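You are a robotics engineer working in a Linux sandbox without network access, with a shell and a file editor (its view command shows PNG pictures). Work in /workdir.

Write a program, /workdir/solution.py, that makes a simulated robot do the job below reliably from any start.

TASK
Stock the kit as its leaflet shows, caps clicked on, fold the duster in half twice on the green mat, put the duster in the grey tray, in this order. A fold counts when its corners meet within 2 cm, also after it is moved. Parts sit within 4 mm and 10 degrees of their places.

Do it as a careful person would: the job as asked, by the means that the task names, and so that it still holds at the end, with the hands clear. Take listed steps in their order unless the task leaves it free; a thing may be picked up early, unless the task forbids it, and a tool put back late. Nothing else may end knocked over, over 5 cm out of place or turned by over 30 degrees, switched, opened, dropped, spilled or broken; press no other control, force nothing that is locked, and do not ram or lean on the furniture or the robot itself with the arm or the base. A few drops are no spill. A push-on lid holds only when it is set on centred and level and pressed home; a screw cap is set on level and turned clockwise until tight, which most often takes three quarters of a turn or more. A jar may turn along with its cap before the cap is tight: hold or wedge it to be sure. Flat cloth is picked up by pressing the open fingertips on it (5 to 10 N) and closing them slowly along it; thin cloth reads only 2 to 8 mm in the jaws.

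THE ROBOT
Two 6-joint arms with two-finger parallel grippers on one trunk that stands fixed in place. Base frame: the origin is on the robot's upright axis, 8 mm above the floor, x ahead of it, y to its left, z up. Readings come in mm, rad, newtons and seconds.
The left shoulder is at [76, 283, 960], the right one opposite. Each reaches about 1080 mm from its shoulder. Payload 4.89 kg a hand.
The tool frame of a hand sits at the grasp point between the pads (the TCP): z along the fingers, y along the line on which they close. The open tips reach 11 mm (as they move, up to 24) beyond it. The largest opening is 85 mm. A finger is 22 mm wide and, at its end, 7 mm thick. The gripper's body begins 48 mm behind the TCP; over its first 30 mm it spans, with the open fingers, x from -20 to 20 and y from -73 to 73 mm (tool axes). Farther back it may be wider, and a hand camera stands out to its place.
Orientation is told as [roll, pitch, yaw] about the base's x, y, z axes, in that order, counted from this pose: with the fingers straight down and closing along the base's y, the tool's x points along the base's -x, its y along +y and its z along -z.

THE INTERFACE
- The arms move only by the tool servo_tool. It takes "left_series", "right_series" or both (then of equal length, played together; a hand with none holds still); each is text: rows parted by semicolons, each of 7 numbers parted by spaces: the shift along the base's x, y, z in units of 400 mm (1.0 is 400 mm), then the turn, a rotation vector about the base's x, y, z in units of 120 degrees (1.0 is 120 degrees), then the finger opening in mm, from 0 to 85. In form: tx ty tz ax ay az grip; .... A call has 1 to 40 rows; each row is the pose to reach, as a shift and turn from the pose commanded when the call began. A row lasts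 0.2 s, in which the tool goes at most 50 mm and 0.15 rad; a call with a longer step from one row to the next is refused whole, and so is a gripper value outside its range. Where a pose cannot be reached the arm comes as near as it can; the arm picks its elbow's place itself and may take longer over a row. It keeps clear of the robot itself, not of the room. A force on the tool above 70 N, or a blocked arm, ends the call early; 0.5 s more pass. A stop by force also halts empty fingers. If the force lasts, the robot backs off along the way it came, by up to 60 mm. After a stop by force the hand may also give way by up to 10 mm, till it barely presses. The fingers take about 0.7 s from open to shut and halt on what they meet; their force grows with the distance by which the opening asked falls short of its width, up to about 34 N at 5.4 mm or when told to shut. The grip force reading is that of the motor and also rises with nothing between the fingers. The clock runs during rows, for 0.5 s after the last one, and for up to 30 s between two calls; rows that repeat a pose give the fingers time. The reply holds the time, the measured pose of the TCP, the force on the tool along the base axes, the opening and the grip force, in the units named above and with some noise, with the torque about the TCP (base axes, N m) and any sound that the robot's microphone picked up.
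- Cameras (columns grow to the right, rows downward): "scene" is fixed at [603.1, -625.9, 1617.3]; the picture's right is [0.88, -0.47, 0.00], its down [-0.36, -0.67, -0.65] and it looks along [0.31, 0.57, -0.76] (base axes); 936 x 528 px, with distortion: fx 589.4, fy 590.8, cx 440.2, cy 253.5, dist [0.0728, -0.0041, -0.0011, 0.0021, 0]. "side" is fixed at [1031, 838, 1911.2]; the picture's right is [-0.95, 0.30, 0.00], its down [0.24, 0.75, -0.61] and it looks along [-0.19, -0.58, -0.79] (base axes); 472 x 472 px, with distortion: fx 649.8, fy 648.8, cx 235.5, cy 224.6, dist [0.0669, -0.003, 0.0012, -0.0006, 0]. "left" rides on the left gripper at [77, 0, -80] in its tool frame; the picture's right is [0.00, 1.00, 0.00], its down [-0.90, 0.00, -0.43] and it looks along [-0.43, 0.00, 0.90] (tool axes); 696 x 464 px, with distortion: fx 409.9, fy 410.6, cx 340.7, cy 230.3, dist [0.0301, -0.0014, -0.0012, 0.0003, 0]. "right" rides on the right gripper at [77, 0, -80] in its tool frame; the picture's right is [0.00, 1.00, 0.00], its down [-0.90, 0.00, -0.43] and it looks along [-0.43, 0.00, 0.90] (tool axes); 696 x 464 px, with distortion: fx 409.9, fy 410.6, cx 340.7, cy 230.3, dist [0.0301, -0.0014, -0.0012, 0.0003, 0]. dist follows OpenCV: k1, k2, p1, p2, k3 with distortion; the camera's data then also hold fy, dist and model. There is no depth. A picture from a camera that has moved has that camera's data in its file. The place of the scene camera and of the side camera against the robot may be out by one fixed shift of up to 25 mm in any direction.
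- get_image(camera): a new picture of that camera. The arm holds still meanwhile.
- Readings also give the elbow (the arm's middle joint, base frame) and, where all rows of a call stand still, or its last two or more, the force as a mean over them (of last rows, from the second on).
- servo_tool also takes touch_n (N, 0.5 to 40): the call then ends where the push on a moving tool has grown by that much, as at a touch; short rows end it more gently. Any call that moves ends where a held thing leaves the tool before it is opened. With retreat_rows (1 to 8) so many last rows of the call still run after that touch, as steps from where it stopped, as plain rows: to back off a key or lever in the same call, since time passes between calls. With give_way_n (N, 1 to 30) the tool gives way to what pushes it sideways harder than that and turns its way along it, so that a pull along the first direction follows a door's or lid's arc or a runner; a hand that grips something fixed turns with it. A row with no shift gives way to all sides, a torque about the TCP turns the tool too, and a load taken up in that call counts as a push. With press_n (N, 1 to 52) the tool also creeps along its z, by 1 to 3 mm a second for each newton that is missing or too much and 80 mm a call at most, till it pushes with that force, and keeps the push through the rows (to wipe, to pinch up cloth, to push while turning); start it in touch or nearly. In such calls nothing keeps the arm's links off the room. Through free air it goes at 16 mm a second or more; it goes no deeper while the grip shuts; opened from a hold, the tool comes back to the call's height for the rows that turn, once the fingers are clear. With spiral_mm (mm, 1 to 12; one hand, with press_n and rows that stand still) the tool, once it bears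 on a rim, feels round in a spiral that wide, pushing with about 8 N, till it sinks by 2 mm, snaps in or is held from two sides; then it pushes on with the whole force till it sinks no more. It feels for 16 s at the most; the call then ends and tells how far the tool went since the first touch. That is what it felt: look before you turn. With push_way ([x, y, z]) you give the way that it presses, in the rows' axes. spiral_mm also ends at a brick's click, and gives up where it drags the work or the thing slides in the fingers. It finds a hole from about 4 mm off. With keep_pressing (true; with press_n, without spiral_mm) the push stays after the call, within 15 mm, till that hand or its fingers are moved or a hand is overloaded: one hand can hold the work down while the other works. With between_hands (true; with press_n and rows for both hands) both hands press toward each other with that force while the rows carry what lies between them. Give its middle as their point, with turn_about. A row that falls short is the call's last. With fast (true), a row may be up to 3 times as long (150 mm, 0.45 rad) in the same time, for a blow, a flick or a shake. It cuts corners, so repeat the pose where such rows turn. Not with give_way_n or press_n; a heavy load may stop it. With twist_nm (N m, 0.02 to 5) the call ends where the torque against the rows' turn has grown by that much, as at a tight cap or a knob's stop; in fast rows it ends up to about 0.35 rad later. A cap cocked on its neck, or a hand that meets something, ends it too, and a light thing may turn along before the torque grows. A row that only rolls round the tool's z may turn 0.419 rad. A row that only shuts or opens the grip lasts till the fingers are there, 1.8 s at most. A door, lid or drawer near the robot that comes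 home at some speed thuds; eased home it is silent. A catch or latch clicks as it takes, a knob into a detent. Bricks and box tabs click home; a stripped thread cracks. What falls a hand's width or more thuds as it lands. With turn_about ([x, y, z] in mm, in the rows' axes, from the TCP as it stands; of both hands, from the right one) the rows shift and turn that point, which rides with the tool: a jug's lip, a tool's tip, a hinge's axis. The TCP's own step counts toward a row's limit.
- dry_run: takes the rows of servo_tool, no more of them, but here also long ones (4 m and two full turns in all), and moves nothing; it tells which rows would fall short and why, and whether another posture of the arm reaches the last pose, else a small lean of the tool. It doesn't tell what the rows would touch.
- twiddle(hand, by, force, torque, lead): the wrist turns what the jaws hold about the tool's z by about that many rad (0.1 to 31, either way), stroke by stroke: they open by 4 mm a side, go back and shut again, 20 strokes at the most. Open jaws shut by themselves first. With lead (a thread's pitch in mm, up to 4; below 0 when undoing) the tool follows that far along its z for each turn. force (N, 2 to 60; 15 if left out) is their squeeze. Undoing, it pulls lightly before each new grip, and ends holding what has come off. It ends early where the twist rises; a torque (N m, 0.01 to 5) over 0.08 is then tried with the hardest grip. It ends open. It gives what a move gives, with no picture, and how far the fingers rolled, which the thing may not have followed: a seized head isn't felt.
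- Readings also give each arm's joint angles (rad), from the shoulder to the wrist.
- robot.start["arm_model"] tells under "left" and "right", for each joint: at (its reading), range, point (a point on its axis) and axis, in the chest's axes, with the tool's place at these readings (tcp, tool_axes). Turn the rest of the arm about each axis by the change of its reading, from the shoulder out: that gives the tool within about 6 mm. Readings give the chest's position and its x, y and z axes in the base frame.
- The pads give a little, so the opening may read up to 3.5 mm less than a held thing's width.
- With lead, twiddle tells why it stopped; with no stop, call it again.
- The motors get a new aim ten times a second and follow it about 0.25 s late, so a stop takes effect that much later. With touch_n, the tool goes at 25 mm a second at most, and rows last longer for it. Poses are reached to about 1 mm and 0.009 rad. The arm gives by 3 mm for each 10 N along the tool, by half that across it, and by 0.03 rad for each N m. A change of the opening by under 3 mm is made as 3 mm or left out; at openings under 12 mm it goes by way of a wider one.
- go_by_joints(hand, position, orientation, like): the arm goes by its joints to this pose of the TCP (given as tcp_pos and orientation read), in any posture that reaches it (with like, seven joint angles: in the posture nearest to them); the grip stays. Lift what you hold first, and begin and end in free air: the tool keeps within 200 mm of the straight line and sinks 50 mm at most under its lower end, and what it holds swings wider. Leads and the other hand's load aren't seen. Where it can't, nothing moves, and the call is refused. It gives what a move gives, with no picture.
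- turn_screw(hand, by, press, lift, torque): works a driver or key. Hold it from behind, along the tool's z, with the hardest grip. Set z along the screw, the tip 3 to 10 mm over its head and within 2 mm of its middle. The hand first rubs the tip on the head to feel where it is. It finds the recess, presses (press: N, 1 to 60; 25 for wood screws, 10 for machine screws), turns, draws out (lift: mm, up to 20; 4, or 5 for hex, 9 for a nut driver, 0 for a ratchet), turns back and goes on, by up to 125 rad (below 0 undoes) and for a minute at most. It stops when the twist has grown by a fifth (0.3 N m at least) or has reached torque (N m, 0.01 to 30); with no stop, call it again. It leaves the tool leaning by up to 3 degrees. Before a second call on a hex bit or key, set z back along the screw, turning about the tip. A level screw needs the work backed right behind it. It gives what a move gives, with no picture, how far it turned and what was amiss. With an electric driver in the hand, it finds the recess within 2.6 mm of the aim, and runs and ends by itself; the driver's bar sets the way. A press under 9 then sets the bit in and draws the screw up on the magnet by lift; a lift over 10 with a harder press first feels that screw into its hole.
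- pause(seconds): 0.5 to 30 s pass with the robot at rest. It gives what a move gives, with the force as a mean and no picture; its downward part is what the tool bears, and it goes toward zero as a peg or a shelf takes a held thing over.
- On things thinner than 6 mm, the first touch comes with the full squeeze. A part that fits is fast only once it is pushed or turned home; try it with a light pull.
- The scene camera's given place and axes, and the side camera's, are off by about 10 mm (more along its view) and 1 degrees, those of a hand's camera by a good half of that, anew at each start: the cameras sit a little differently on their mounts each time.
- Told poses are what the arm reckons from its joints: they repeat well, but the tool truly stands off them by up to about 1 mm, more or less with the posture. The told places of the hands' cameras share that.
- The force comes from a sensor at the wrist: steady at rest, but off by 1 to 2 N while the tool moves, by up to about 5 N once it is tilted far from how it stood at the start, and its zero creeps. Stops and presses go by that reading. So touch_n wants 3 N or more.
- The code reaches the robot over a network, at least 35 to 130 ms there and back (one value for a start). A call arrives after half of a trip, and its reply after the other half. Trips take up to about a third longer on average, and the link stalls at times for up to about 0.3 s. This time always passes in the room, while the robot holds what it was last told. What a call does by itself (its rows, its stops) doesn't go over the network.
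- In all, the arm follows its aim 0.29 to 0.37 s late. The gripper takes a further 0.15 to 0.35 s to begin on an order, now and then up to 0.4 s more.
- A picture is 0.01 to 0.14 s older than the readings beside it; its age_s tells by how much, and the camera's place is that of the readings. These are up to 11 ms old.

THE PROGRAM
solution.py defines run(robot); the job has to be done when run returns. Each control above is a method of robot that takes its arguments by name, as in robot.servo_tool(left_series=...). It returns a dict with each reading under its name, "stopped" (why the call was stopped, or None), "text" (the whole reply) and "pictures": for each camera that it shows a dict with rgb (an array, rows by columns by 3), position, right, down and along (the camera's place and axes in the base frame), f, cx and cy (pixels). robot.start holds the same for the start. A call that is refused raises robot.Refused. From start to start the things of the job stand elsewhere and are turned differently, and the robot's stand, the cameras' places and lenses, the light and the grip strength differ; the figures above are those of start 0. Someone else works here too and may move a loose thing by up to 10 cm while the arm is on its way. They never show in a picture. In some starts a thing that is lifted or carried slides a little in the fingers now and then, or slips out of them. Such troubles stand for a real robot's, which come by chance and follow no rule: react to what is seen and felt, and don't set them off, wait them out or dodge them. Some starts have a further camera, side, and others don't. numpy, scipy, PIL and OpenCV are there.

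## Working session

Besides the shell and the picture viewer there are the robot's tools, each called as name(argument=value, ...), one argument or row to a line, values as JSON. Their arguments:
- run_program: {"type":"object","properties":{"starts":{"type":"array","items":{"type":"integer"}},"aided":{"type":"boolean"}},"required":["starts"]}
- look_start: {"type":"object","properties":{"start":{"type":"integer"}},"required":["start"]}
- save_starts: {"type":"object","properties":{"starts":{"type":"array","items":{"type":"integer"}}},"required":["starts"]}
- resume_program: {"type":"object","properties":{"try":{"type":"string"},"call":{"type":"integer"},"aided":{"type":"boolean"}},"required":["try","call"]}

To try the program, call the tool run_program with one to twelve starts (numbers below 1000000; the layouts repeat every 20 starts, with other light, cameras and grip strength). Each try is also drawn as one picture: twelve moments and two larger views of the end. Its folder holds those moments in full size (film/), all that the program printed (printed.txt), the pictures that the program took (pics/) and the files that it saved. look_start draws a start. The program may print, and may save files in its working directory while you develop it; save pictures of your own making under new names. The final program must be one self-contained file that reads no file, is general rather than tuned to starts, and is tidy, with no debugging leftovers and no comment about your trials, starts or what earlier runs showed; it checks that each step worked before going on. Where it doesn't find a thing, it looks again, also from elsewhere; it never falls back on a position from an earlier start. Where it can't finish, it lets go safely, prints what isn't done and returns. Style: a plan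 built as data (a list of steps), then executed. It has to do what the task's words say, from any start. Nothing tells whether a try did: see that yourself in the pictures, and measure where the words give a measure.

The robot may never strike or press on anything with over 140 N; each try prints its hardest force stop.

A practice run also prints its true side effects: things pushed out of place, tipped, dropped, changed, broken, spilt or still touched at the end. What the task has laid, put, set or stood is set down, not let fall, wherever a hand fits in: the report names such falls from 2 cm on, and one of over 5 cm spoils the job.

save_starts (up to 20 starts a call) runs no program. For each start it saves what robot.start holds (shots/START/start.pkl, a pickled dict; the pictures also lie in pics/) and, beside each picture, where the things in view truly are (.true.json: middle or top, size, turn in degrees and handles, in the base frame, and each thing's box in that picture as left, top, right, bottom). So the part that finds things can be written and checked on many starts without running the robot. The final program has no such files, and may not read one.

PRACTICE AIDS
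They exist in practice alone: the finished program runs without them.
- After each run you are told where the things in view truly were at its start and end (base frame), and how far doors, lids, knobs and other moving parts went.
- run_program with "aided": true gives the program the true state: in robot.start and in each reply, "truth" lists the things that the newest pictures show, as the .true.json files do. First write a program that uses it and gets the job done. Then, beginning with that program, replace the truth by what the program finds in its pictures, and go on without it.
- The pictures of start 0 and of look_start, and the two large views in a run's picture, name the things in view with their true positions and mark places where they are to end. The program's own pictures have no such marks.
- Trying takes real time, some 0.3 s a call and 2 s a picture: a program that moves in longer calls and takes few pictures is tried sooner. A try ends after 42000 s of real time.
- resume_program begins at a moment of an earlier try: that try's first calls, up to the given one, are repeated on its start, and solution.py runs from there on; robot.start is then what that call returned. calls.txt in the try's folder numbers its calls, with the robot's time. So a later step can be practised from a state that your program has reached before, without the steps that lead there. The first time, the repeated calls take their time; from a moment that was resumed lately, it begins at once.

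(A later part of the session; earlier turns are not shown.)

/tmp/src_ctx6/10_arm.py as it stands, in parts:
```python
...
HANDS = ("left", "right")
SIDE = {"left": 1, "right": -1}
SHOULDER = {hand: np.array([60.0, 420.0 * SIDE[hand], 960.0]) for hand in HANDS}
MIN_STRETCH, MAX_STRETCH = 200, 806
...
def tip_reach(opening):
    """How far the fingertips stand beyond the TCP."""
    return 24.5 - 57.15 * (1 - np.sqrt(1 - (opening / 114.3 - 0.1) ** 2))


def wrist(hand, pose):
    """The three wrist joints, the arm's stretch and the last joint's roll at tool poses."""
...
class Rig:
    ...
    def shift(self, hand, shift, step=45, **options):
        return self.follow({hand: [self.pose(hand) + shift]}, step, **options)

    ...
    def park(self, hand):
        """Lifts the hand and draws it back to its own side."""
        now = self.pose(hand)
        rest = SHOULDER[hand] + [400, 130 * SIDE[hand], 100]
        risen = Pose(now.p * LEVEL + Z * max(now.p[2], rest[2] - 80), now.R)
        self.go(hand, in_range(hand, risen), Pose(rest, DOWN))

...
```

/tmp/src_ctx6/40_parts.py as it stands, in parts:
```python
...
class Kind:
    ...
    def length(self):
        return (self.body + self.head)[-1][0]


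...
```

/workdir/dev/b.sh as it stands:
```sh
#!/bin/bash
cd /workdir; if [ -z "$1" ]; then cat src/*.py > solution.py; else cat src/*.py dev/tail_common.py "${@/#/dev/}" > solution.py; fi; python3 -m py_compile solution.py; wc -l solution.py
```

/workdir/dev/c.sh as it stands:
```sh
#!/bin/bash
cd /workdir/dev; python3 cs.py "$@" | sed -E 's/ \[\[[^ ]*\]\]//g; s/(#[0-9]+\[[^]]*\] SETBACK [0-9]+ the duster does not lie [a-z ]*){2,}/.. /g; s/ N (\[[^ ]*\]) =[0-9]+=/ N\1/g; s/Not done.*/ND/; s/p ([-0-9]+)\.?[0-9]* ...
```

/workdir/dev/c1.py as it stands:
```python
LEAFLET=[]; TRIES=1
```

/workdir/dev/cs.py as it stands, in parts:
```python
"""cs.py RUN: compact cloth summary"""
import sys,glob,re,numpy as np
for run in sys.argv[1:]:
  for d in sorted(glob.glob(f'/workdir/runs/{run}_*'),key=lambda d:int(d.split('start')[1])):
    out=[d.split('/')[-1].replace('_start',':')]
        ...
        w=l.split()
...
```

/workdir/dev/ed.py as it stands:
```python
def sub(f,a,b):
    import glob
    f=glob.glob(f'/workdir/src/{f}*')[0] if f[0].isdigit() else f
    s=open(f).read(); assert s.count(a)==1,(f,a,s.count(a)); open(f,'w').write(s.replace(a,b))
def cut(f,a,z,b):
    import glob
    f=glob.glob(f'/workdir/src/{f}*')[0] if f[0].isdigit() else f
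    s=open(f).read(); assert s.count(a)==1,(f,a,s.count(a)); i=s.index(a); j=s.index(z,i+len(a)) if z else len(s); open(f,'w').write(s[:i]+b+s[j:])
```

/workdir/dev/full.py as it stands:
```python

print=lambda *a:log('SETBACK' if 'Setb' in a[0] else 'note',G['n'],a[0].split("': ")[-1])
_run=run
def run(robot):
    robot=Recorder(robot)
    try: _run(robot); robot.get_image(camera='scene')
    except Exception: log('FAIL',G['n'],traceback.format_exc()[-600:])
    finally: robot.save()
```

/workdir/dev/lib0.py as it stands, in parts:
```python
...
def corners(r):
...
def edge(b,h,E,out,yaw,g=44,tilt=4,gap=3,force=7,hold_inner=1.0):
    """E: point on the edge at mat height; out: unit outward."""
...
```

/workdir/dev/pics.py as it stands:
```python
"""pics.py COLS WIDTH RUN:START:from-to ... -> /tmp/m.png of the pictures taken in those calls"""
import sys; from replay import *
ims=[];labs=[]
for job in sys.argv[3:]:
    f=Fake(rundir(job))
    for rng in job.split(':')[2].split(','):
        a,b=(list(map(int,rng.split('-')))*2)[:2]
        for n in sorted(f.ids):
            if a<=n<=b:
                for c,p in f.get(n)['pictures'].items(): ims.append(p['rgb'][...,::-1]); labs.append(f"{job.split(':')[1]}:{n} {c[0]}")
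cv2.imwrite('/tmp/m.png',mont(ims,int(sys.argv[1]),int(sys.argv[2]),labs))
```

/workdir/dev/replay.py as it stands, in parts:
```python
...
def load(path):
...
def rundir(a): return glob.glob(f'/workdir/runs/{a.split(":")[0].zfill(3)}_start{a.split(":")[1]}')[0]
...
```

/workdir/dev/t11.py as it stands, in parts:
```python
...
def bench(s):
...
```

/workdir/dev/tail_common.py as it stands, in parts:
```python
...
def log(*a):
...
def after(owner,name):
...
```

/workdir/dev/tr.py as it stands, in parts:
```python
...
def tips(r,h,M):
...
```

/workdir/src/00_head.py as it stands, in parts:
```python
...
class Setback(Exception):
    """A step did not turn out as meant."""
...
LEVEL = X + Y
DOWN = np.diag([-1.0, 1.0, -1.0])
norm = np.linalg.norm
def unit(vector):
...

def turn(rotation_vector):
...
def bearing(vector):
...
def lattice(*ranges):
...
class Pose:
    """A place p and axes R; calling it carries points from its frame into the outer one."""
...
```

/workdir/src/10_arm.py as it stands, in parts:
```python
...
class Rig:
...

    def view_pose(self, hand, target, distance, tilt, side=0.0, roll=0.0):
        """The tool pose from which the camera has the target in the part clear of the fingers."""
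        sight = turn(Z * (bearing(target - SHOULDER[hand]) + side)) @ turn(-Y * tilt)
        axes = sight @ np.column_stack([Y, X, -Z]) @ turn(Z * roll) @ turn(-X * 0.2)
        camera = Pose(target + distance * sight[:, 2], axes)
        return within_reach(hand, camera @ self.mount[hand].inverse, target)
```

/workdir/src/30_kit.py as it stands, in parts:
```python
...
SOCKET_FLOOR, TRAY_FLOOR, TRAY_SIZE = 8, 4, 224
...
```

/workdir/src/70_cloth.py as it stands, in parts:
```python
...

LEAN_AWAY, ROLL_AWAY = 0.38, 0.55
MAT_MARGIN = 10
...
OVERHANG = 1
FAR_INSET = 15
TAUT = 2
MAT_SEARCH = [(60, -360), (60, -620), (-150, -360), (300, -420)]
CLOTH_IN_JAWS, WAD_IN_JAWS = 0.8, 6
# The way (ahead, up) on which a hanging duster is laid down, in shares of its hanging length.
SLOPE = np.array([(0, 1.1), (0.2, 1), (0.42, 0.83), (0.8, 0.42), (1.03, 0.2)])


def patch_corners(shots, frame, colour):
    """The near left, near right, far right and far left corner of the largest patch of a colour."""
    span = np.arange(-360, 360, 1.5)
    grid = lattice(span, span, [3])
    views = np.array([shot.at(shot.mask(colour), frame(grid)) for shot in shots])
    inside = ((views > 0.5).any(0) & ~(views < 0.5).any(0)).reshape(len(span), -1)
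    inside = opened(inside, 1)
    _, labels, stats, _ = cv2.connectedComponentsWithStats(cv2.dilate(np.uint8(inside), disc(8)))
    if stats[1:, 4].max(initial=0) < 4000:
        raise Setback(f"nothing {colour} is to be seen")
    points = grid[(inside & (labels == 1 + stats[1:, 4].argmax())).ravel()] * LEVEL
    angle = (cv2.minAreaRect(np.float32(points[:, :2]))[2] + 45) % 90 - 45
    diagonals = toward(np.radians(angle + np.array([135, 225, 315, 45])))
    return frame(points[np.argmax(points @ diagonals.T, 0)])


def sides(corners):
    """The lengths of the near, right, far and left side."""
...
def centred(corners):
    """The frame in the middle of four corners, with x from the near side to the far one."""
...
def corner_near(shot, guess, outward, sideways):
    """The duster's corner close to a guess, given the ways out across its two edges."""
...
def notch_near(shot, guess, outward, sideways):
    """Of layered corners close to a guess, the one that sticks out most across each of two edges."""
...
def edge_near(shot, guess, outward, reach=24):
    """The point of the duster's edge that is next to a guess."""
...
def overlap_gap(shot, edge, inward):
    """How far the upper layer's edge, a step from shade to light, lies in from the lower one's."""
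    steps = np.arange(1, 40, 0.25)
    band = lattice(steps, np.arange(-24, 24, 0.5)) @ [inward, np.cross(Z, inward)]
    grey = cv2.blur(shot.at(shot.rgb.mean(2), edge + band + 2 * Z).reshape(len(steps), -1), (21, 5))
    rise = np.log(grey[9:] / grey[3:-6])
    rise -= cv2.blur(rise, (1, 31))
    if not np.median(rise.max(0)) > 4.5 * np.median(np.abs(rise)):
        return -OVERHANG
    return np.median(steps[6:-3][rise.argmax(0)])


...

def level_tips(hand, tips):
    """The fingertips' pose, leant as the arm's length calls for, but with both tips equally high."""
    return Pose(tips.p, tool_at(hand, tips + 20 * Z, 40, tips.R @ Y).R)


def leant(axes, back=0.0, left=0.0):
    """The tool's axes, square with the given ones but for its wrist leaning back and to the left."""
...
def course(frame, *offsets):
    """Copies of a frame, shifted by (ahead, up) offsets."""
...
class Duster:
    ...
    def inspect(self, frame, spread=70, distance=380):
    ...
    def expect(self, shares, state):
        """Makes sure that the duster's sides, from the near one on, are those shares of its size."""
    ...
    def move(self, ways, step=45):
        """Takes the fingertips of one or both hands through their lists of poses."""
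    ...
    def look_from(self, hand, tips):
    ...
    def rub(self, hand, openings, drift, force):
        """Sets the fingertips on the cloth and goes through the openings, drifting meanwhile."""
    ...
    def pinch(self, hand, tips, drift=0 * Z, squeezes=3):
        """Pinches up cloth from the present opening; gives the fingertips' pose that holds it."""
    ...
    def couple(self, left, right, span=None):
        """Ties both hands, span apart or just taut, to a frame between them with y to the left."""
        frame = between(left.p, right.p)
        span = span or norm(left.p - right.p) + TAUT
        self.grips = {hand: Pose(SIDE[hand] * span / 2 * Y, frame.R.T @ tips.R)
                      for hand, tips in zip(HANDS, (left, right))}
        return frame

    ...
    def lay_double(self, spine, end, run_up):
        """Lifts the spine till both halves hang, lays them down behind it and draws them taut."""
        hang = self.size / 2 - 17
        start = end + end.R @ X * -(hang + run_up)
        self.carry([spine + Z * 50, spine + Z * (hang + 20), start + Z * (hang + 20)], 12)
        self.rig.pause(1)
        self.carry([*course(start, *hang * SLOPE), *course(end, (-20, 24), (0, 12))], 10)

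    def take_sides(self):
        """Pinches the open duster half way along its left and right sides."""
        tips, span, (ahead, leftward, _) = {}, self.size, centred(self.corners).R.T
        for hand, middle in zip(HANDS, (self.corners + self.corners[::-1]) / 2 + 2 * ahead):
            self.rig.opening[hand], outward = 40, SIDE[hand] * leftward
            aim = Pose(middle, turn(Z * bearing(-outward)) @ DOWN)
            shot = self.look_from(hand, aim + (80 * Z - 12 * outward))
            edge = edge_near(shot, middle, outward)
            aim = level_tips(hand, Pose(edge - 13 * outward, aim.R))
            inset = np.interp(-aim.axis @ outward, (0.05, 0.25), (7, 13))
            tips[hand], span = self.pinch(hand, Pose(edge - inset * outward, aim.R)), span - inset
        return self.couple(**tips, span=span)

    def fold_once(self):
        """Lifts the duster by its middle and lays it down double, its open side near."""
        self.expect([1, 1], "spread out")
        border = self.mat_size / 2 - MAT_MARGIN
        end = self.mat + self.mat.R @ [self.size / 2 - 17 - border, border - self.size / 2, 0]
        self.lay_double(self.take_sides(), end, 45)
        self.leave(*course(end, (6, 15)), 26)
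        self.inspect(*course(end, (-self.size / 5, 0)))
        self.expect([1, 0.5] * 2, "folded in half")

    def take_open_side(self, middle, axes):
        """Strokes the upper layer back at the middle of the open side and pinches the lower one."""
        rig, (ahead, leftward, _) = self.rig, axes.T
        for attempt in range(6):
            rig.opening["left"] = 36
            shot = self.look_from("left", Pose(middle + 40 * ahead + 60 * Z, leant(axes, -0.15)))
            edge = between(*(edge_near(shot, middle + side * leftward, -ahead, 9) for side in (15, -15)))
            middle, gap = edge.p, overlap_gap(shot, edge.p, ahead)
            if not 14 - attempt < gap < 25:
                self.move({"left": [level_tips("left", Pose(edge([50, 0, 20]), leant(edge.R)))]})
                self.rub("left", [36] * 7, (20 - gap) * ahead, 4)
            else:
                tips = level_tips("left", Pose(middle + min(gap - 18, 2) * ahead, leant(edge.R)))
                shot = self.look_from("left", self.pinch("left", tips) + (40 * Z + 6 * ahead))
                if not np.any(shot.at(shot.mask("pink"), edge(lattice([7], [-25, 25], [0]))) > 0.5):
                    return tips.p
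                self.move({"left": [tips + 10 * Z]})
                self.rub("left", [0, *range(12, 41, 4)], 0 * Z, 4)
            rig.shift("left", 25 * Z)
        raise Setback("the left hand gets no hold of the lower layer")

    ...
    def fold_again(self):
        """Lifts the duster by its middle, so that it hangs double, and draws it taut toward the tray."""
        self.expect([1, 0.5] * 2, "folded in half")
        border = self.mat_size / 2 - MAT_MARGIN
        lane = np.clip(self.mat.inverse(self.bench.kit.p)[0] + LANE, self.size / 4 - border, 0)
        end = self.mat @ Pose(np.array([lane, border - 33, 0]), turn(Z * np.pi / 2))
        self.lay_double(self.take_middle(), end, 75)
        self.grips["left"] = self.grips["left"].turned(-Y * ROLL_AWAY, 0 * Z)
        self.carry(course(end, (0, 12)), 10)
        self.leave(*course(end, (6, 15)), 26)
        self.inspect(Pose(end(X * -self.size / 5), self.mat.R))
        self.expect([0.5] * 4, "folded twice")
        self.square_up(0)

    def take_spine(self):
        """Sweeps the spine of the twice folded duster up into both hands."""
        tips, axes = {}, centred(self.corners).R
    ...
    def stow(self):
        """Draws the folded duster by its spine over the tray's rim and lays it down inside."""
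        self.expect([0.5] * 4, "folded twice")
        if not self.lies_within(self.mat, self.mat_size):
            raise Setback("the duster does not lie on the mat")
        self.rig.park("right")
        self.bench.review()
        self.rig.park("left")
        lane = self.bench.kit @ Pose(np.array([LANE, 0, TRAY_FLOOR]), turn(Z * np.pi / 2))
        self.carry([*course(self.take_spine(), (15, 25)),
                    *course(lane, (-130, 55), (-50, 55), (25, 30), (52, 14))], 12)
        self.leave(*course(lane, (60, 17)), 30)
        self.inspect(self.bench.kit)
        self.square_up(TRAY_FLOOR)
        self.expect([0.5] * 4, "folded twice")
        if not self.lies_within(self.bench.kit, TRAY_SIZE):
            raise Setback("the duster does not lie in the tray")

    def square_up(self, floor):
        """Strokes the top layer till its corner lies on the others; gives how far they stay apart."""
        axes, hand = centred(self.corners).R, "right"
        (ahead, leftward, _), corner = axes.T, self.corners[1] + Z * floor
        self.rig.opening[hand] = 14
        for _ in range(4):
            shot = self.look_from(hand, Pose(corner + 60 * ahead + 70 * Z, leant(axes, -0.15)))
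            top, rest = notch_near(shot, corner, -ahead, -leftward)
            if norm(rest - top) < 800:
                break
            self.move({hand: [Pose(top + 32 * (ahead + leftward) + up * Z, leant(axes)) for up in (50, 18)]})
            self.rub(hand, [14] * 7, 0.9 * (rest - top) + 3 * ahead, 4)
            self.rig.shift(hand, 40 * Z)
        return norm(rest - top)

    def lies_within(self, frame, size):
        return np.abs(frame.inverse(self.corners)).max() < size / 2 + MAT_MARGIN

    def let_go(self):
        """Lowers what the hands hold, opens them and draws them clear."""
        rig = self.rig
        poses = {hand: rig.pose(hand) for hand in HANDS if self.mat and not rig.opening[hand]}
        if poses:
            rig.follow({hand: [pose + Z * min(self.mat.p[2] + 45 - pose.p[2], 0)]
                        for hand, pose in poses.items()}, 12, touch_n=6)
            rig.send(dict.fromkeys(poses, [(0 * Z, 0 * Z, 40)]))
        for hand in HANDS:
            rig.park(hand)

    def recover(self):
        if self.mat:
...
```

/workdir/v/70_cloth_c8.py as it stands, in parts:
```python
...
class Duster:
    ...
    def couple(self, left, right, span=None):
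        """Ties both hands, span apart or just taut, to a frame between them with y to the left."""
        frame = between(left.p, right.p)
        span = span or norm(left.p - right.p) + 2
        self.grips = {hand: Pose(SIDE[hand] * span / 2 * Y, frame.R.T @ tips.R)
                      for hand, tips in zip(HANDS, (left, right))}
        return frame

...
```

```bash
cd /workdir/dev && python3 - <<'E'
from ed import *
cut('70','    def take_sides(self):','    def fold_once(self):','''    def draw_near(self):
        """Slides the open duster by a corner till the left hand can stand upright on its left side."""
        for _ in range(3):
            lack = shortfall("left", self.corners[::3].mean(0))
            if lack < 0:
                return
            spot = Pose(self.corners[0], centred(self.corners).R) @ Pose(np.array([45, -30, 20]), DOWN)
            self.rig.park("right")
            self.rig.opening["left"] = 20
            self.move({"left": [spot + 100 * Z, spot]})
            self.rub("left", [20] * 15, (1.2 * lack + 15) * unit((SHOULDER["left"] - spot.p) * LEVEL), 5)
            self.inspect(self.mat, 120, 450)

    def take_sides(self):
        """Pinches the open duster half way along its left and right sides."""
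        tips, (ahead, leftward, _) = {}, centred(self.corners).R.T
        for hand, middle in zip(HANDS, (self.corners + self.corners[::-1]) / 2 + 1.5 * ahead):
            self.rig.opening[hand], outward = 40, SIDE[hand] * leftward
            inset = Pose(-SIDE_INSET * outward, turn(Z * bearing(-outward)) @ DOWN)
            shot = self.look_from(hand, inset + middle + (80 * Z - 5 * outward))
            tips[hand] = self.pinch(hand, level_tips(hand, inset + edge_near(shot, middle, outward)))
        return self.couple(**tips, span=self.size - 2 * SIDE_INSET)

''')
sub('70','''        self.expect([1, 1], "spread out")
''','''        self.expect([1, 1], "spread out")
        self.draw_near()
''')
sub('70','def level_tips(','''def shortfall(hand, place):
    """By how much the arm is too short to set its fingertips upright on a place."""
    return wrist(hand, Pose(place + Z * tip_reach(0), DOWN))[1] - MAX_STRETCH


def level_tips(''')
sub('70','FAR_INSET = 15\n','SIDE_INSET, FAR_INSET = 7, 15\n')
sub('70','''        rig, (ahead, leftward, _) = self.rig, axes.T
        for attempt''','''        rig, (ahead, leftward, _) = self.rig, axes.T
        inset = 12 if shortfall("left", middle) > 5 else 2
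        for attempt''')
sub('70','if not 14 - attempt < gap < 25:','if not 12 - attempt < gap - inset < 23:')
sub('70','(20 - gap) * ahead','(inset + 18 - gap) * ahead')
sub('70','min(gap - 18, 2)','min(gap - 18, inset)')
sub('70','edge(lattice([7], [-25, 25], [0]))','edge(lattice([7], [-25, 25], [0]))')
sub('70','np.arange(1, 40, 0.25)','np.arange(1, 42, 0.25)')
sub('70','min(gap - 18, inset) * ahead','(inset if inset > 2 else min(gap - 18, inset)) * ahead')
E
./b.sh c_common.py full.py c1.py
```

```text
1704 solution.py
```

run_program(
  starts=[10,15,53,115,110,13],
  aided=true,
)

```text
start 10: the program ran to its end; ended at 297 s after 138 calls; force stops 0; side effects: none; picture: runs/057_start10/film.png
truly, at the start (base frame, mm): contact cleaner bottle middle [713.0, 219.0, 785.0], turned 66.0 degrees; screen cleaner bottle middle [917.0, 216.0, 785.0], turned -80.0 degrees; swab tube middle [872.0, 149.0, 785.0], turned -129.0 degrees; soft brush middle [765.0, 110.0, 803.0], turned -106.0 degrees; brass brush middle [823.0, 93.0, 803.0], turned -106.0 degrees; contact pen middle [880.0, 76.0, 800.0], turned -106.0 degrees; bottle cap middle [650.0, 214.0, 754.0], turned 172.0 degrees; bottle cap middle [638.0, 115.0, 754.0], turned -44.0 degrees; bottle cap middle [586.0, 118.0, 754.0], turned -67.0 degrees; pen cap middle [565.0, -3.0, 754.0], turned 73.0 degrees; duster middle [700.0, -451.0, 747.0], its own corners [[545.0, -277.0, 747.0], [518.0, -603.0, 746.0], [853.0, -618.0, 746.0], [876.0, -317.0, 746.0]], 96% lying open; green mat top [695.0, -442.0, 745.0], turned -102.0 degrees; grey tray top [708.0, -77.0, 749.0], turned -102.0 degrees; cleaning kit middle [739.0, -84.0, 765.0], turned -102.0 degrees; small microphone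 middle [708.0, 348.0, 760.0], turned -105.0 degrees; brush holder middle [823.0, 93.0, 759.0], turned -106.0 degrees
truly, at the end (base frame, mm): contact cleaner bottle middle [713.0, 219.0, 785.0], turned 66.0 degrees; screen cleaner bottle middle [917.0, 216.0, 785.0], turned -80.0 degrees; swab tube middle [872.0, 149.0, 785.0], turned -129.0 degrees; soft brush middle [765.0, 110.0, 803.0], turned -106.0 degrees; brass brush middle [823.0, 93.0, 803.0], turned -106.0 degrees; contact pen middle [880.0, 76.0, 800.0], turned -106.0 degrees; bottle cap middle [650.0, 214.0, 754.0], turned 172.0 degrees; bottle cap middle [638.0, 115.0, 754.0], turned -44.0 degrees; bottle cap middle [586.0, 118.0, 754.0], turned -67.0 degrees; pen cap middle [565.0, -3.0, 754.0], turned 73.0 degrees; duster middle [700.0, -81.0, 752.0], its own corners [[616.0, -151.0, 750.0], [613.0, -157.0, 754.0], [618.0, -159.0, 752.0], [619.0, -155.0, 751.0]], 26% lying open; green mat top [695.0, -442.0, 745.0], turned -102.0 degrees; grey tray top [708.0, -77.0, 749.0], turned -102.0 degrees; spare battery pack middle [719.0, 468.0, 788.0], turned -102.0 degrees; spare battery pack middle [769.0, 457.0, 788.0], turned -102.0 degrees; small microphone middle [708.0, 348.0, 760.0], turned -105.0 degrees

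start 15: the program ran to its end; ended at 237 s after 120 calls; force stops 0; side effects: none; picture: runs/057_start15/film.png
truly, at the start (base frame, mm): contact cleaner bottle middle [660.0, 254.0, 767.0], turned -4.0 degrees; screen cleaner bottle middle [595.0, 168.0, 767.0], turned -52.0 degrees; swab tube middle [739.0, 215.0, 767.0], turned 67.0 degrees; soft brush middle [807.0, 264.0, 785.0], turned -89.0 degrees; brass brush middle [867.0, 266.0, 785.0], turned -89.0 degrees; contact pen middle [927.0, 267.0, 782.0], turned -89.0 degrees; bottle cap middle [644.0, 346.0, 736.0], turned 113.0 degrees; bottle cap middle [711.0, 392.0, 736.0], turned 151.0 degrees; bottle cap middle [785.0, 397.0, 736.0], turned -122.0 degrees; pen cap middle [999.0, 341.0, 736.0], turned -83.0 degrees; duster middle [907.0, -286.0, 729.0], its own corners [[698.0, -183.0, 729.0], [795.0, -496.0, 728.0], [1112.0, -384.0, 728.0], [1020.0, -97.0, 728.0]], 96% lying open; green mat top [896.0, -303.0, 727.0], turned -82.0 degrees; grey tray top [780.0, 44.0, 731.0], turned -82.0 degrees; small microphone middle [632.0, 442.0, 742.0], turned -85.0 degrees; spare battery pack middle [600.0, 559.0, 770.0], turned -82.0 degrees; cleaning kit middle [812.0, 49.0, 747.0], turned -82.0 degrees
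truly, at the end (base frame, mm): contact cleaner bottle middle [660.0, 254.0, 767.0], turned -4.0 degrees; screen cleaner bottle middle [595.0, 168.0, 767.0], turned -52.0 degrees; swab tube middle [739.0, 215.0, 767.0], turned 67.0 degrees; soft brush middle [807.0, 264.0, 785.0], turned -89.0 degrees; brass brush middle [867.0, 266.0, 785.0], turned -89.0 degrees; contact pen middle [927.0, 267.0, 782.0], turned -89.0 degrees; bottle cap middle [644.0, 346.0, 736.0], turned 113.0 degrees; bottle cap middle [711.0, 392.0, 736.0], turned 151.0 degrees; bottle cap middle [785.0, 397.0, 736.0], turned -122.0 degrees; pen cap middle [999.0, 341.0, 736.0], turned -83.0 degrees; duster middle [797.0, -287.0, 731.0], its own corners [[693.0, -176.0, 732.0], [725.0, -418.0, 731.0], [722.0, -451.0, 728.0], [686.0, -152.0, 729.0]], 47% lying open; green mat top [896.0, -303.0, 727.0], turned -82.0 degrees; grey tray top [780.0, 44.0, 731.0], turned -82.0 degrees; spare battery pack middle [651.0, 566.0, 770.0], turned -82.0 degrees; small microphone middle [632.0, 442.0, 742.0], turned -85.0 degrees; spare battery pack middle [703.0, 573.0, 770.0], turned -82.0 degrees

start 53: the program ran to its end; ended at 286 s after 138 calls; force stops 0; side effects: none; picture: runs/057_start53/film.png
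truly, at the start (base frame, mm): contact cleaner bottle middle [957.0, 414.0, 767.0], turned 115.0 degrees; screen cleaner bottle middle [807.0, 367.0, 767.0], turned -23.0 degrees; swab tube middle [1098.0, 319.0, 767.0], turned -154.0 degrees; soft brush middle [945.0, 252.0, 785.0], turned -97.0 degrees; brass brush middle [1004.0, 245.0, 785.0], turned -97.0 degrees; contact pen middle [1064.0, 237.0, 782.0], turned -97.0 degrees; bottle cap middle [914.0, 328.0, 736.0], turned 20.0 degrees; bottle cap middle [781.0, 437.0, 736.0], turned 105.0 degrees; bottle cap middle [789.0, 284.0, 736.0], turned -23.0 degrees; pen cap middle [1016.0, 309.0, 736.0], turned -173.0 degrees; duster middle [845.0, -266.0, 729.0], its own corners [[677.0, -105.0, 729.0], [675.0, -432.0, 728.0], [1011.0, -421.0, 728.0], [1010.0, -119.0, 728.0]], 97% lying open; green mat top [846.0, -266.0, 727.0], turned -100.0 degrees; grey tray top [846.0, 100.0, 731.0], turned -100.0 degrees; small microphone middle [831.0, 525.0, 742.0], turned -103.0 degrees; spare battery pack middle [837.0, 645.0, 770.0], turned -100.0 degrees; spare battery pack middle [889.0, 636.0, 770.0], turned -100.0 degrees
truly, at the end (base frame, mm): contact cleaner bottle middle [957.0, 414.0, 767.0], turned 115.0 degrees; screen cleaner bottle middle [807.0, 367.0, 767.0], turned -23.0 degrees; swab tube middle [1098.0, 319.0, 767.0], turned -154.0 degrees; soft brush middle [945.0, 252.0, 785.0], turned -97.0 degrees; brass brush middle [1004.0, 245.0, 785.0], turned -97.0 degrees; contact pen middle [1064.0, 237.0, 782.0], turned -97.0 degrees; bottle cap middle [914.0, 328.0, 736.0], turned 20.0 degrees; bottle cap middle [781.0, 437.0, 736.0], turned 105.0 degrees; bottle cap middle [789.0, 284.0, 736.0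], turned -23.0 degrees; pen cap middle [1016.0, 309.0, 736.0], turned -173.0 degrees; duster middle [835.0, 91.0, 734.0], its own corners [[755.0, 17.0, 732.0], [748.0, 15.0, 737.0], [753.0, 16.0, 735.0], [757.0, 18.0, 734.0]], 26% lying open; green mat top [846.0, -266.0, 727.0], turned -100.0 degrees; grey tray top [846.0, 100.0, 731.0], turned -100.0 degrees

start 115: the program ran to its end; ended at 313 s after 145 calls; force stops 0; side effects: none; picture: runs/057_start115/film.png
truly, at the start (base frame, mm): contact cleaner bottle middle [660.0, 254.0, 766.0], turned -4.0 degrees; screen cleaner bottle middle [595.0, 168.0, 766.0], turned -52.0 degrees; swab tube middle [739.0, 215.0, 766.0], turned 67.0 degrees; soft brush middle [807.0, 264.0, 784.0], turned -89.0 degrees; brass brush middle [867.0, 266.0, 784.0], turned -89.0 degrees; contact pen middle [927.0, 267.0, 781.0], turned -89.0 degrees; bottle cap middle [644.0, 346.0, 735.0], turned 113.0 degrees; bottle cap middle [711.0, 392.0, 735.0], turned 151.0 degrees; bottle cap middle [785.0, 397.0, 735.0], turned -122.0 degrees; pen cap middle [999.0, 341.0, 735.0], turned -83.0 degrees; duster middle [907.0, -286.0, 729.0], its own corners [[698.0, -183.0, 728.0], [795.0, -496.0, 728.0], [1112.0, -384.0, 728.0], [1020.0, -97.0, 728.0]], 96% lying open; green mat top [896.0, -303.0, 727.0], turned -82.0 degrees; grey tray top [780.0, 44.0, 730.0], turned -82.0 degrees; small microphone middle [632.0, 442.0, 741.0], turned -85.0 degrees; spare battery pack middle [600.0, 559.0, 769.0], turned -82.0 degrees; small microphone middle [743.0, 458.0, 741.0], turned -80.0 degrees
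truly, at the end (base frame, mm): contact cleaner bottle middle [660.0, 254.0, 766.0], turned -4.0 degrees; screen cleaner bottle middle [595.0, 168.0, 766.0], turned -52.0 degrees; swab tube middle [739.0, 215.0, 766.0], turned 67.0 degrees; soft brush middle [807.0, 264.0, 784.0], turned -89.0 degrees; brass brush middle [867.0, 266.0, 784.0], turned -89.0 degrees; contact pen middle [927.0, 267.0, 781.0], turned -89.0 degrees; bottle cap middle [644.0, 346.0, 735.0], turned 113.0 degrees; bottle cap middle [711.0, 392.0, 735.0], turned 151.0 degrees; bottle cap middle [785.0, 397.0, 735.0], turned -122.0 degrees; pen cap middle [999.0, 341.0, 735.0], turned -83.0 degrees; duster middle [777.0, 41.0, 734.0], its own corners [[724.0, -53.0, 731.0], [719.0, -57.0, 736.0], [721.0, -62.0, 733.0], [734.0, -60.0, 732.0]], 27% lying open; green mat top [896.0, -303.0, 727.0], turned -82.0 degrees; grey tray top [780.0, 44.0, 730.0], turned -82.0 degrees; spare battery pack middle [600.0, 559.0, 769.0], turned -82.0 degrees; spare battery pack middle [651.0, 566.0, 769.0], turned -82.0 degrees; small microphone middle [632.0, 442.0, 741.0], turned -85.0 degrees

start 110: the program ran to its end; ended at 293 s after 138 calls; force stops 0; side effects: none; picture: runs/057_start110/film.png
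truly, at the start (base frame, mm): contact cleaner bottle middle [713.0, 219.0, 769.0], turned 66.0 degrees; screen cleaner bottle middle [917.0, 216.0, 769.0], turned -80.0 degrees; swab tube middle [872.0, 150.0, 769.0], turned -129.0 degrees; soft brush middle [765.0, 110.0, 787.0], turned -106.0 degrees; brass brush middle [823.0, 93.0, 787.0], turned -106.0 degrees; contact pen middle [880.0, 76.0, 784.0], turned -106.0 degrees; bottle cap middle [650.0, 214.0, 738.0], turned 172.0 degrees; bottle cap middle [638.0, 115.0, 738.0], turned -44.0 degrees; bottle cap middle [586.0, 118.0, 738.0], turned -67.0 degrees; pen cap middle [565.0, -3.0, 738.0], turned 73.0 degrees; duster middle [700.0, -451.0, 732.0], its own corners [[545.0, -277.0, 731.0], [518.0, -603.0, 731.0], [853.0, -617.0, 731.0], [876.0, -316.0, 731.0]], 96% lying open; green mat top [695.0, -442.0, 730.0], turned -102.0 degrees; grey tray top [708.0, -77.0, 733.0], turned -102.0 degrees; small microphone middle [708.0, 348.0, 744.0], turned -105.0 degrees; small microphone middle [818.0, 324.0, 744.0], turned -100.0 degrees; spare battery pack middle [718.0, 468.0, 772.0], turned -102.0 degrees
truly, at the end (base frame, mm): contact cleaner bottle middle [713.0, 219.0, 769.0], turned 66.0 degrees; screen cleaner bottle middle [917.0, 216.0, 769.0], turned -80.0 degrees; swab tube middle [872.0, 150.0, 769.0], turned -129.0 degrees; soft brush middle [765.0, 110.0, 787.0], turned -106.0 degrees; brass brush middle [823.0, 93.0, 787.0], turned -106.0 degrees; contact pen middle [880.0, 76.0, 784.0], turned -106.0 degrees; bottle cap middle [650.0, 214.0, 738.0], turned 172.0 degrees; bottle cap middle [638.0, 115.0, 738.0], turned -44.0 degrees; bottle cap middle [586.0, 118.0, 738.0], turned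 -67.0 degrees; pen cap middle [565.0, -3.0, 738.0], turned 73.0 degrees; duster middle [698.0, -87.0, 737.0], its own corners [[613.0, -157.0, 734.0], [609.0, -160.0, 737.0], [614.0, -162.0, 737.0], [619.0, -161.0, 736.0]], 26% lying open; green mat top [695.0, -442.0, 730.0], turned -102.0 degrees; grey tray top [708.0, -77.0, 733.0], turned -102.0 degrees; spare battery pack middle [718.0, 468.0, 772.0], turned -102.0 degrees; spare battery pack middle [769.0, 457.0, 772.0], turned -102.0 degrees

start 13: the program ran to its end; ended at 290 s after 138 calls; force stops 0; side effects: none; picture: runs/057_start13/film.png
truly, at the start (base frame, mm): contact cleaner bottle middle [957.0, 414.0, 766.0], turned 115.0 degrees; screen cleaner bottle middle [807.0, 367.0, 766.0], turned -23.0 degrees; swab tube middle [1098.0, 319.0, 766.0], turned -154.0 degrees; soft brush middle [945.0, 252.0, 784.0], turned -97.0 degrees; brass brush middle [1004.0, 245.0, 784.0], turned -97.0 degrees; contact pen middle [1064.0, 237.0, 781.0], turned -97.0 degrees; bottle cap middle [914.0, 328.0, 735.0], turned 20.0 degrees; bottle cap middle [781.0, 437.0, 735.0], turned 105.0 degrees; bottle cap middle [789.0, 284.0, 735.0], turned -23.0 degrees; pen cap middle [1016.0, 309.0, 735.0], turned -173.0 degrees; duster middle [845.0, -266.0, 728.0], its own corners [[677.0, -105.0, 728.0], [675.0, -432.0, 727.0], [1011.0, -421.0, 728.0], [1010.0, -119.0, 727.0]], 97% lying open; green mat top [846.0, -266.0, 727.0], turned -100.0 degrees; grey tray top [846.0, 100.0, 730.0], turned -100.0 degrees; small microphone middle [831.0, 525.0, 741.0], turned -103.0 degrees; spare battery pack middle [837.0, 645.0, 769.0], turned -100.0 degrees
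truly, at the end (base frame, mm): contact cleaner bottle middle [957.0, 414.0, 766.0], turned 115.0 degrees; screen cleaner bottle middle [807.0, 367.0, 766.0], turned -23.0 degrees; swab tube middle [1098.0, 319.0, 766.0], turned -154.0 degrees; soft brush middle [945.0, 252.0, 784.0], turned -97.0 degrees; brass brush middle [1004.0, 245.0, 784.0], turned -97.0 degrees; contact pen middle [1064.0, 237.0, 781.0], turned -97.0 degrees; bottle cap middle [914.0, 328.0, 735.0], turned 20.0 degrees; bottle cap middle [781.0, 437.0, 735.0], turned 105.0 degrees; bottle cap middle [789.0, 284.0, 735.0], turned -23.0 degrees; pen cap middle [1016.0, 309.0, 735.0], turned -173.0 degrees; duster middle [832.0, 88.0, 733.0], its own corners [[743.0, 21.0, 731.0], [741.0, 16.0, 736.0], [745.0, 17.0, 734.0], [751.0, 19.0, 733.0]], 26% lying open; green mat top [846.0, -266.0, 727.0], turned -100.0 degrees; grey tray top [846.0, 100.0, 730.0], turned -100.0 degrees
```

```bash
cd /workdir/dev && ./c.sh 057; rm -f /tmp/m.png; python3 pics.py 4 400 057:10:36-46 057:15:36-56 057:53:36-46
```

```text
057:10 #42[x147,97 d-329,-331 t18] 2.7 2.7 #65[x-196,-191 d-7,-6 t11] p-1 p17 2.7 3.6 #101[=14= x-4,1,3 y-13,-13,-5 t20] N[0,0] (6.3) 6.3 4.5 #132[=8= x-1,4,4 y-6,-7,-3 t20] N[0,0] 137 OK
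057:13 #42[x169,94 d-325,-327 t15] 3.5 2.4 #65[x-186,-189 d-11,-10 t15] p-1 p16 2.1 4.9 #101[=13= x-4,1,9 y-12,-11,-9 t16] N[0,0] 5.9 4.5 #132[=11= x-1,3,8 y-5,-4,-1 t18] N[0,0] 137 OK
057:15 #42[x159,106 d-331,-324 t18] #53[x153,102 d-327,-325 t18] 2.4 2.4 #76[x-193,-184 d-7,-10 t16] p-1 p4 p2 p2 p2 p5 SETBACK 115 the left arm does not reach 119 ND
057:53 #42[x168,94 d-324,-326 t15] 2.4 2.7 #65[x-192,-184 d-8,-11 t14] p-1 p16 2.7 3.7 #101[=13= x-11,-7,1 y-4,-5,-1 t18] N[0,0] (6.1) 6.1 4.1 #132[=10= x-7,-2,2 y-3,-1,1 t17] N[0,0] 137 OK
057:110 #42[x149,96 d-329,-330 t17] 2.7 2.7 #65[x-192,-192 d-7,-8 t11] p-1 p17 2.7 4.8 #101[=14= x-8,-3,6 y-9,-9,-7 t17] N[0,0] 4.8 3.9 #132[=10= x-4,2,6 y-4,-4,-2 t17] N[0,0] 137 OK
057:115 #42[x157,107 d-328,-330 t20] 2.0 2.8 #65[x-194,-185 d-5,-13 t15] p-1 p22 p23 3.2 6.0 #108[=17= x-7,-10,7 y-10,-11,-11 t26] N[0,0] 4.0 4.0 #139[=16= x-5,-4,9 y-3,-9,-8 t29] N[0,0] 144 OK
```

View /tmp/m.png

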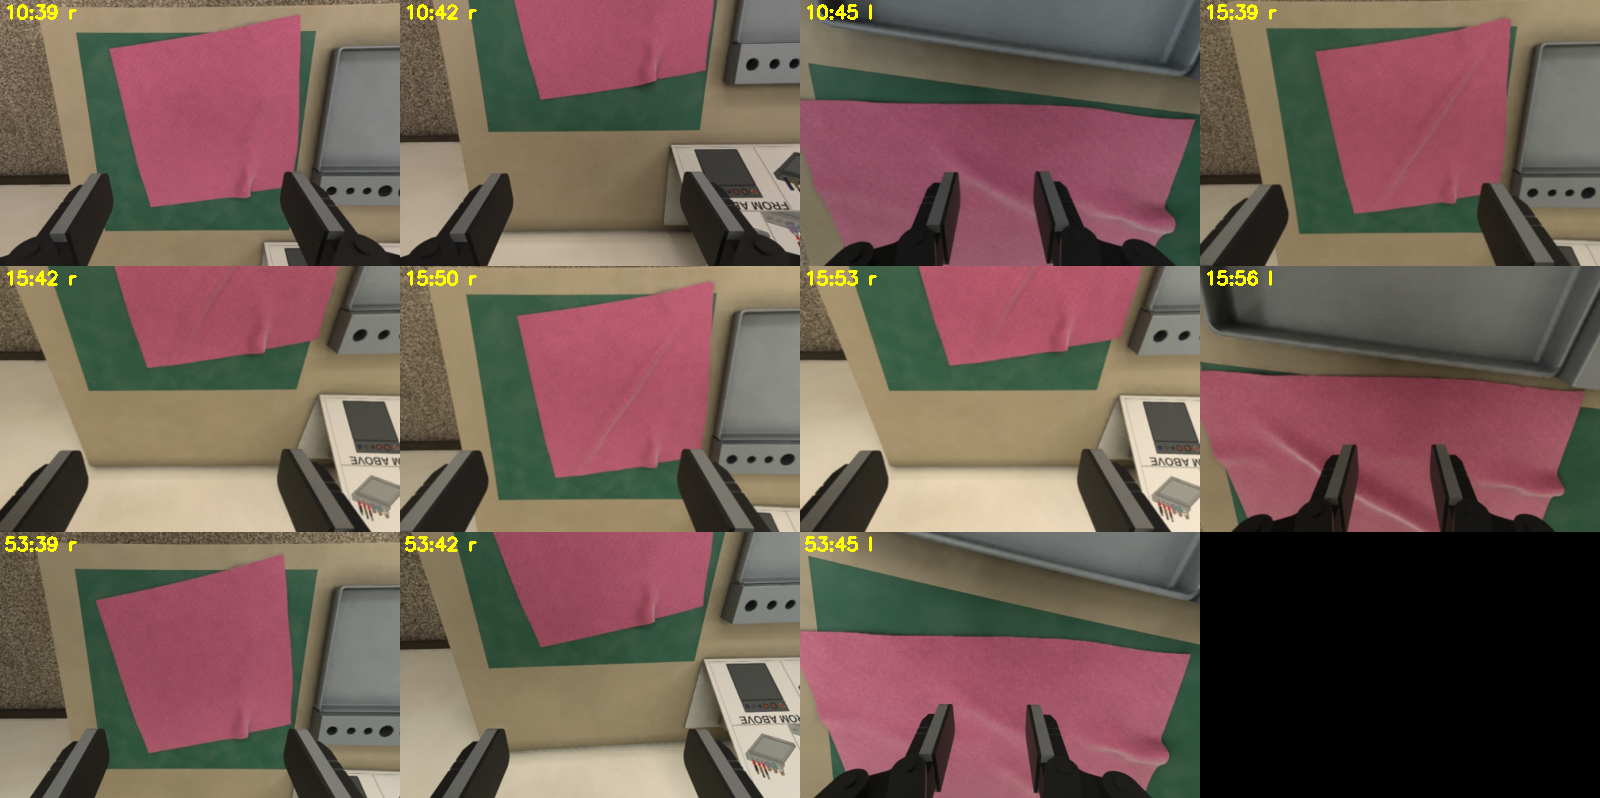

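```bash
cd /workdir/dev && python3 - <<'E'
from ed import *
sub('70','''        inset = 12 if shortfall("left", middle) > 5 else 2
''','')
sub('70','if not 12 - attempt < gap - inset < 23:','if not 14 - attempt < gap < 25:')
sub('70','(inset + 18 - gap) * ahead','(20 - gap) * ahead')
sub('70','(inset if inset > 2 else min(gap - 18, inset)) * ahead','min(gap - 18, 2) * ahead')
sub('70','''        self.lay_double(self.take_sides(), end, 45)
''','''        open_side = end(X * (17 - self.size / 2))
        end += max(shortfall("left", open_side) + 10, 0) * homeward("left", open_side)
        self.lay_double(self.take_sides(), end, 45)
''')
sub('70','unit((SHOULDER["left"] - spot.p) * LEVEL)','homeward("left", spot.p)')
sub('70','def level_tips(','''def homeward(hand, place):
    return unit((SHOULDER[hand] - place) * LEVEL)


def level_tips(''')
E
./b.sh c_common.py full.py c1.py; python3 tr.py 057:10:75-80 057:110:75-80 | cut -c1-40; python3 - <<'E'
from tr import *
for s in (10,110):
  rec=pickle.load(open(rundir(f'057:{s}')+'/rec.pkl','rb')); print([rec[n][2]['left_orientation'] for n in (72,79)])
E
sed -n 1,60p ../src/60_bench.py
```

```text
1709 solution.py
057:10:75-80
77 s l -204,34,16 w36.0 | -198,195,4 -20
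79 s l -204,32,2 w2.7 | -207,184,4 -213,
80 s l -199,35,36 w2.7 | -207,184,4 -218
057:110:75-80
77 s l -203,32,17 w36.0 | -199,195,2 -19
79 s l -203,31,2 w2.7 | -206,186,1 -210,
80 s l -198,32,36 w2.7 | -208,181,1 -214
[[-0.004, -0.152, -0.204], [-0.003, -0.005, -0.209]]
[[-0.002, -0.147, -0.211], [-0.005, -0.003, -0.187]]
# ---------------------------------------------------------------------------------- stocking

STOCK = {WHITE: 1, TEAL: 1, TUBE: 1, SOFT: 1, BRASS: 1, PEN: 1, CAP: 3, PEN_CAP: 1}
CAP_SEAT = {CAP: 68, PEN_CAP: 78}
SURVEY_VIEWS = [(200, 100, 0.35, -0.5), (200, 330, 0.35, 0.5), (20, 330, 0.35, 1.0),
                (-150, 300, 0.25, 0.6), (-150, 100, 0.3, -0.6), (20, 120, 0.35, -0.8)]
FURTHER_VIEWS = [(-100, -150, 0.4, -0.5), (180, -150, 0.5, 0.0)]
NEAR_SHIFTS = lattice(np.arange(-15, 16, 1.5), np.arange(-15, 16, 1.5), np.arange(-45, 46, 15))
FAR_SHIFTS = lattice(np.arange(-120, 121, 4), np.arange(-120, 121, 4), np.arange(-400, 401, 50))
REGRASP_PRICE = 4
FAIR_FIT = 0.33


def bore_shade(shot, cap):
    """How bright the middle of a cap's foot is against its rim; NaN where that is not in view."""
    middle, rim = cap.pose(lathe([(0, 1), (0, 3)])), cap.pose(lathe([(0, cap.kind.radius - 2)]))
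    facing = unit(cap.pose.p - shot.pose.p) @ cap.pose.axis
    if facing > 0.3 and shot.at(shot.mask(cap.kind.colour), rim).mean() > 0.7:
        return np.median(shot.at(shot.rgb.max(2), middle)) / np.median(shot.at(shot.rgb.max(2), rim))
    return np.nan


def head_contrast(shot, part):
    """How much the place of a lying part's head stands out from what is beside it."""
    spine = part.pose(Z * np.linspace(part.kind.body[-1][0] + 3, part.kind.length - 3, 8)[:, None])
    beside = 11 * unit(np.cross(part.pose.axis, part.middle - shot.pose.p))
    left, middle, right = (shot.at(shot.rgb, spine + side * beside) for side in (-1, 0, 1))
    return np.nansum(np.minimum(norm(middle - left, axis=1), norm(middle - right, axis=1)))


class Bench:
    """The kit and its parts as last seen, and the left hand's work on them."""

    def __init__(self, rig):
        self.rig = rig
        self.kit = self.clutter = self.held = self.taken_at = None
        self.loose, self.stacks = [], [[] for _ in SOCKET_Y]

    def locate(self):
        """Finds the kit and calibrates both hands' cameras on its empty sockets."""
        self.rig.park("right")
        kit = search_kit(self.rig)
        self.rig.park("left")
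        calibrate(self.rig, "right", kit)
        self.rig.park("right")
        self.kit = calibrate(self.rig, "left", kit)
        self.clutter = Relief(self.kit)

    def seat(self, kind, index):
        foot = [ROW[0], SOCKET_Y[index], SOCKET_FLOOR + CAP_SEAT.get(kind, 0)]
        return Part(kind, Pose(self.kit(foot), self.kit.R))

    def fitted(self, but=None):
        return [self.seat(kind, index) for index, stack in enumerate(self.stacks) if index != but
                for kind in stack]

    def room(self, but_part=None, but_socket=None):
        parts = [part for part in self.loose if part is not but_part] + self.fitted(but_socket)
        return Room(self.kit, parts, self.clutter)
```

```bash
cd /workdir/dev && python3 - <<'E'
from ed import *
cut('70','LEAN_AWAY, ROLL_AWAY = ','def patch_corners','''MAT_SEARCH = [(60, -360), (60, -620), (-150, -360), (300, -420)]
MAT_MARGIN, SIDE_PLAY, CORNER_PLAY = 10, 35, 20
CLOTH_IN_JAWS, WAD_IN_JAWS = 0.8, 6
SIDE_INSET, FAR_INSET, PLEAT_HEIGHT, STROKE = 7, 15, 17, 20
# How far the left wrist leans back and sideways where the hands are close together.
LEAN_AWAY, ROLL_AWAY = 0.38, 0.55
# The way (ahead, up) on which a hanging duster is laid down, in shares of its hanging length.
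SLOPE = np.array([(0, 1.1), (0.2, 1), (0.42, 0.83), (0.8, 0.42), (1.03, 0.2)])


''')
sub('70','        return -OVERHANG\n','        return -1\n')
sub('70','norm(left.p - right.p) + TAUT','norm(left.p - right.p) + 2')
sub('70','hang = self.size / 2 - 17','hang = self.size / 2 - PLEAT_HEIGHT')
sub('70','(20 - gap) * ahead','(STROKE - gap) * ahead')
sub('70','if not 14 - attempt < gap < 25:','if not -6 - attempt < gap - STROKE < 5:')
cut('70','        border = self.mat_size / 2 - MAT_MARGIN\n        end = self.mat + self.mat.R @ [self.size','        self.lay_double(self.take_sides()','''        border = self.mat_size / 2 - MAT_MARGIN
        open_side = self.mat + self.mat.R @ [-border, border - self.size / 2, 0]
        open_side += max(shortfall("left", open_side.p) + 10, 0) * homeward("left", open_side.p)
        end, = course(open_side, (self.size / 2 - PLEAT_HEIGHT, 0))
''')
sub('70','''    def take_sides(self):
''','''    def check_unmoved(self):
        """Looks at the open duster's left side once more, with the hand that is to take it."""
        (ahead, leftward, _), ends = centred(self.corners).R.T, self.corners[::3]
        self.rig.opening["left"] = 40
        above = Pose(ends.mean(0) + 170 * Z, turn(Z * bearing(-leftward)) @ DOWN)
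        shot = self.look_from("left", above)
        seen = [corner_near(shot, end, leftward, way) for end, way in zip(ends, (-ahead, ahead))]
        if norm((seen - ends).mean(0)) > 12:
            raise Setback("the duster has been moved")

    def take_sides(self):
''')
sub('70','''        self.draw_near()
''','''        self.draw_near()
        self.check_unmoved()
''')
cut('70','    def square_up(self, floor):','    def lies_within','''    def square_up(self, floor):
        """Makes sure that the four corners meet, stroking the top layer onto the rest if not."""
        axes, order, before = centred(self.corners).R, 1, np.inf
        (ahead, leftward, _), corner = axes.T, self.corners[1] + Z * floor
        self.rig.opening["right"] = 14
        for _ in range(5):
            shot = self.look_from("right", Pose(corner + 60 * ahead + 70 * Z, leant(axes, -0.15)))
            tips = notch_near(shot, corner, -ahead, -leftward)
            gap = norm(tips[1] - tips[0])
            if gap < CORNER_PLAY - 2:
                return
            order, before = -order if gap > before + 4 else order, gap
            top, rest = tips[::order]
            spot = Pose(top + 32 * (ahead + leftward), leant(axes))
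            self.move({"right": [spot + 50 * Z, spot + 18 * Z]})
            self.rub("right", [14] * 7, (gap - 5) * unit(rest - top), 4)
            self.rig.shift("right", 40 * Z)
        raise Setback("the duster's corners do not meet")

''')
sub('70','''        for hand in HANDS:
            rig.park(hand)
''','''        rig.withdraw()
''')
sub('10','''    def view_pose(''','''    def withdraw(self):
        """Parks both hands, whichever of them is in the other's way."""
        for hand in (*HANDS, HANDS[0]):
            with suppress(Setback, self.robot.Refused):
                self.park(hand)

    def view_pose(''')
sub('90','''    for hand in HANDS:
        with suppress(*troubles):
            rig.park(hand)
''','''    rig.withdraw()
''')
sub('70','''        self.square_up(TRAY_FLOOR)
        self.expect([0.5] * 4, "folded twice")
        if not self.lies_within(self.bench.kit, TRAY_SIZE):
            raise Setback("the duster does not lie in the tray")
''','''        self.expect([0.5] * 4, "folded twice")
        if not self.lies_within(self.bench.kit, TRAY_SIZE):
            raise Setback("the duster does not lie in the tray")
        self.square_up(TRAY_FLOOR)
''')
E
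cat >> c_common.py <<'E'
@after(globals(),'corner_near')
def _(r,shot,g,o,s): log('note c%d,%d'%((r-g)@o,(r-g)@s))
E
./b.sh c_common.py full.py; awk 'length>100{print FILENAME": "FNR": "length}' ../src/*.py | wc -l
```

```text
1725 solution.py
31
```

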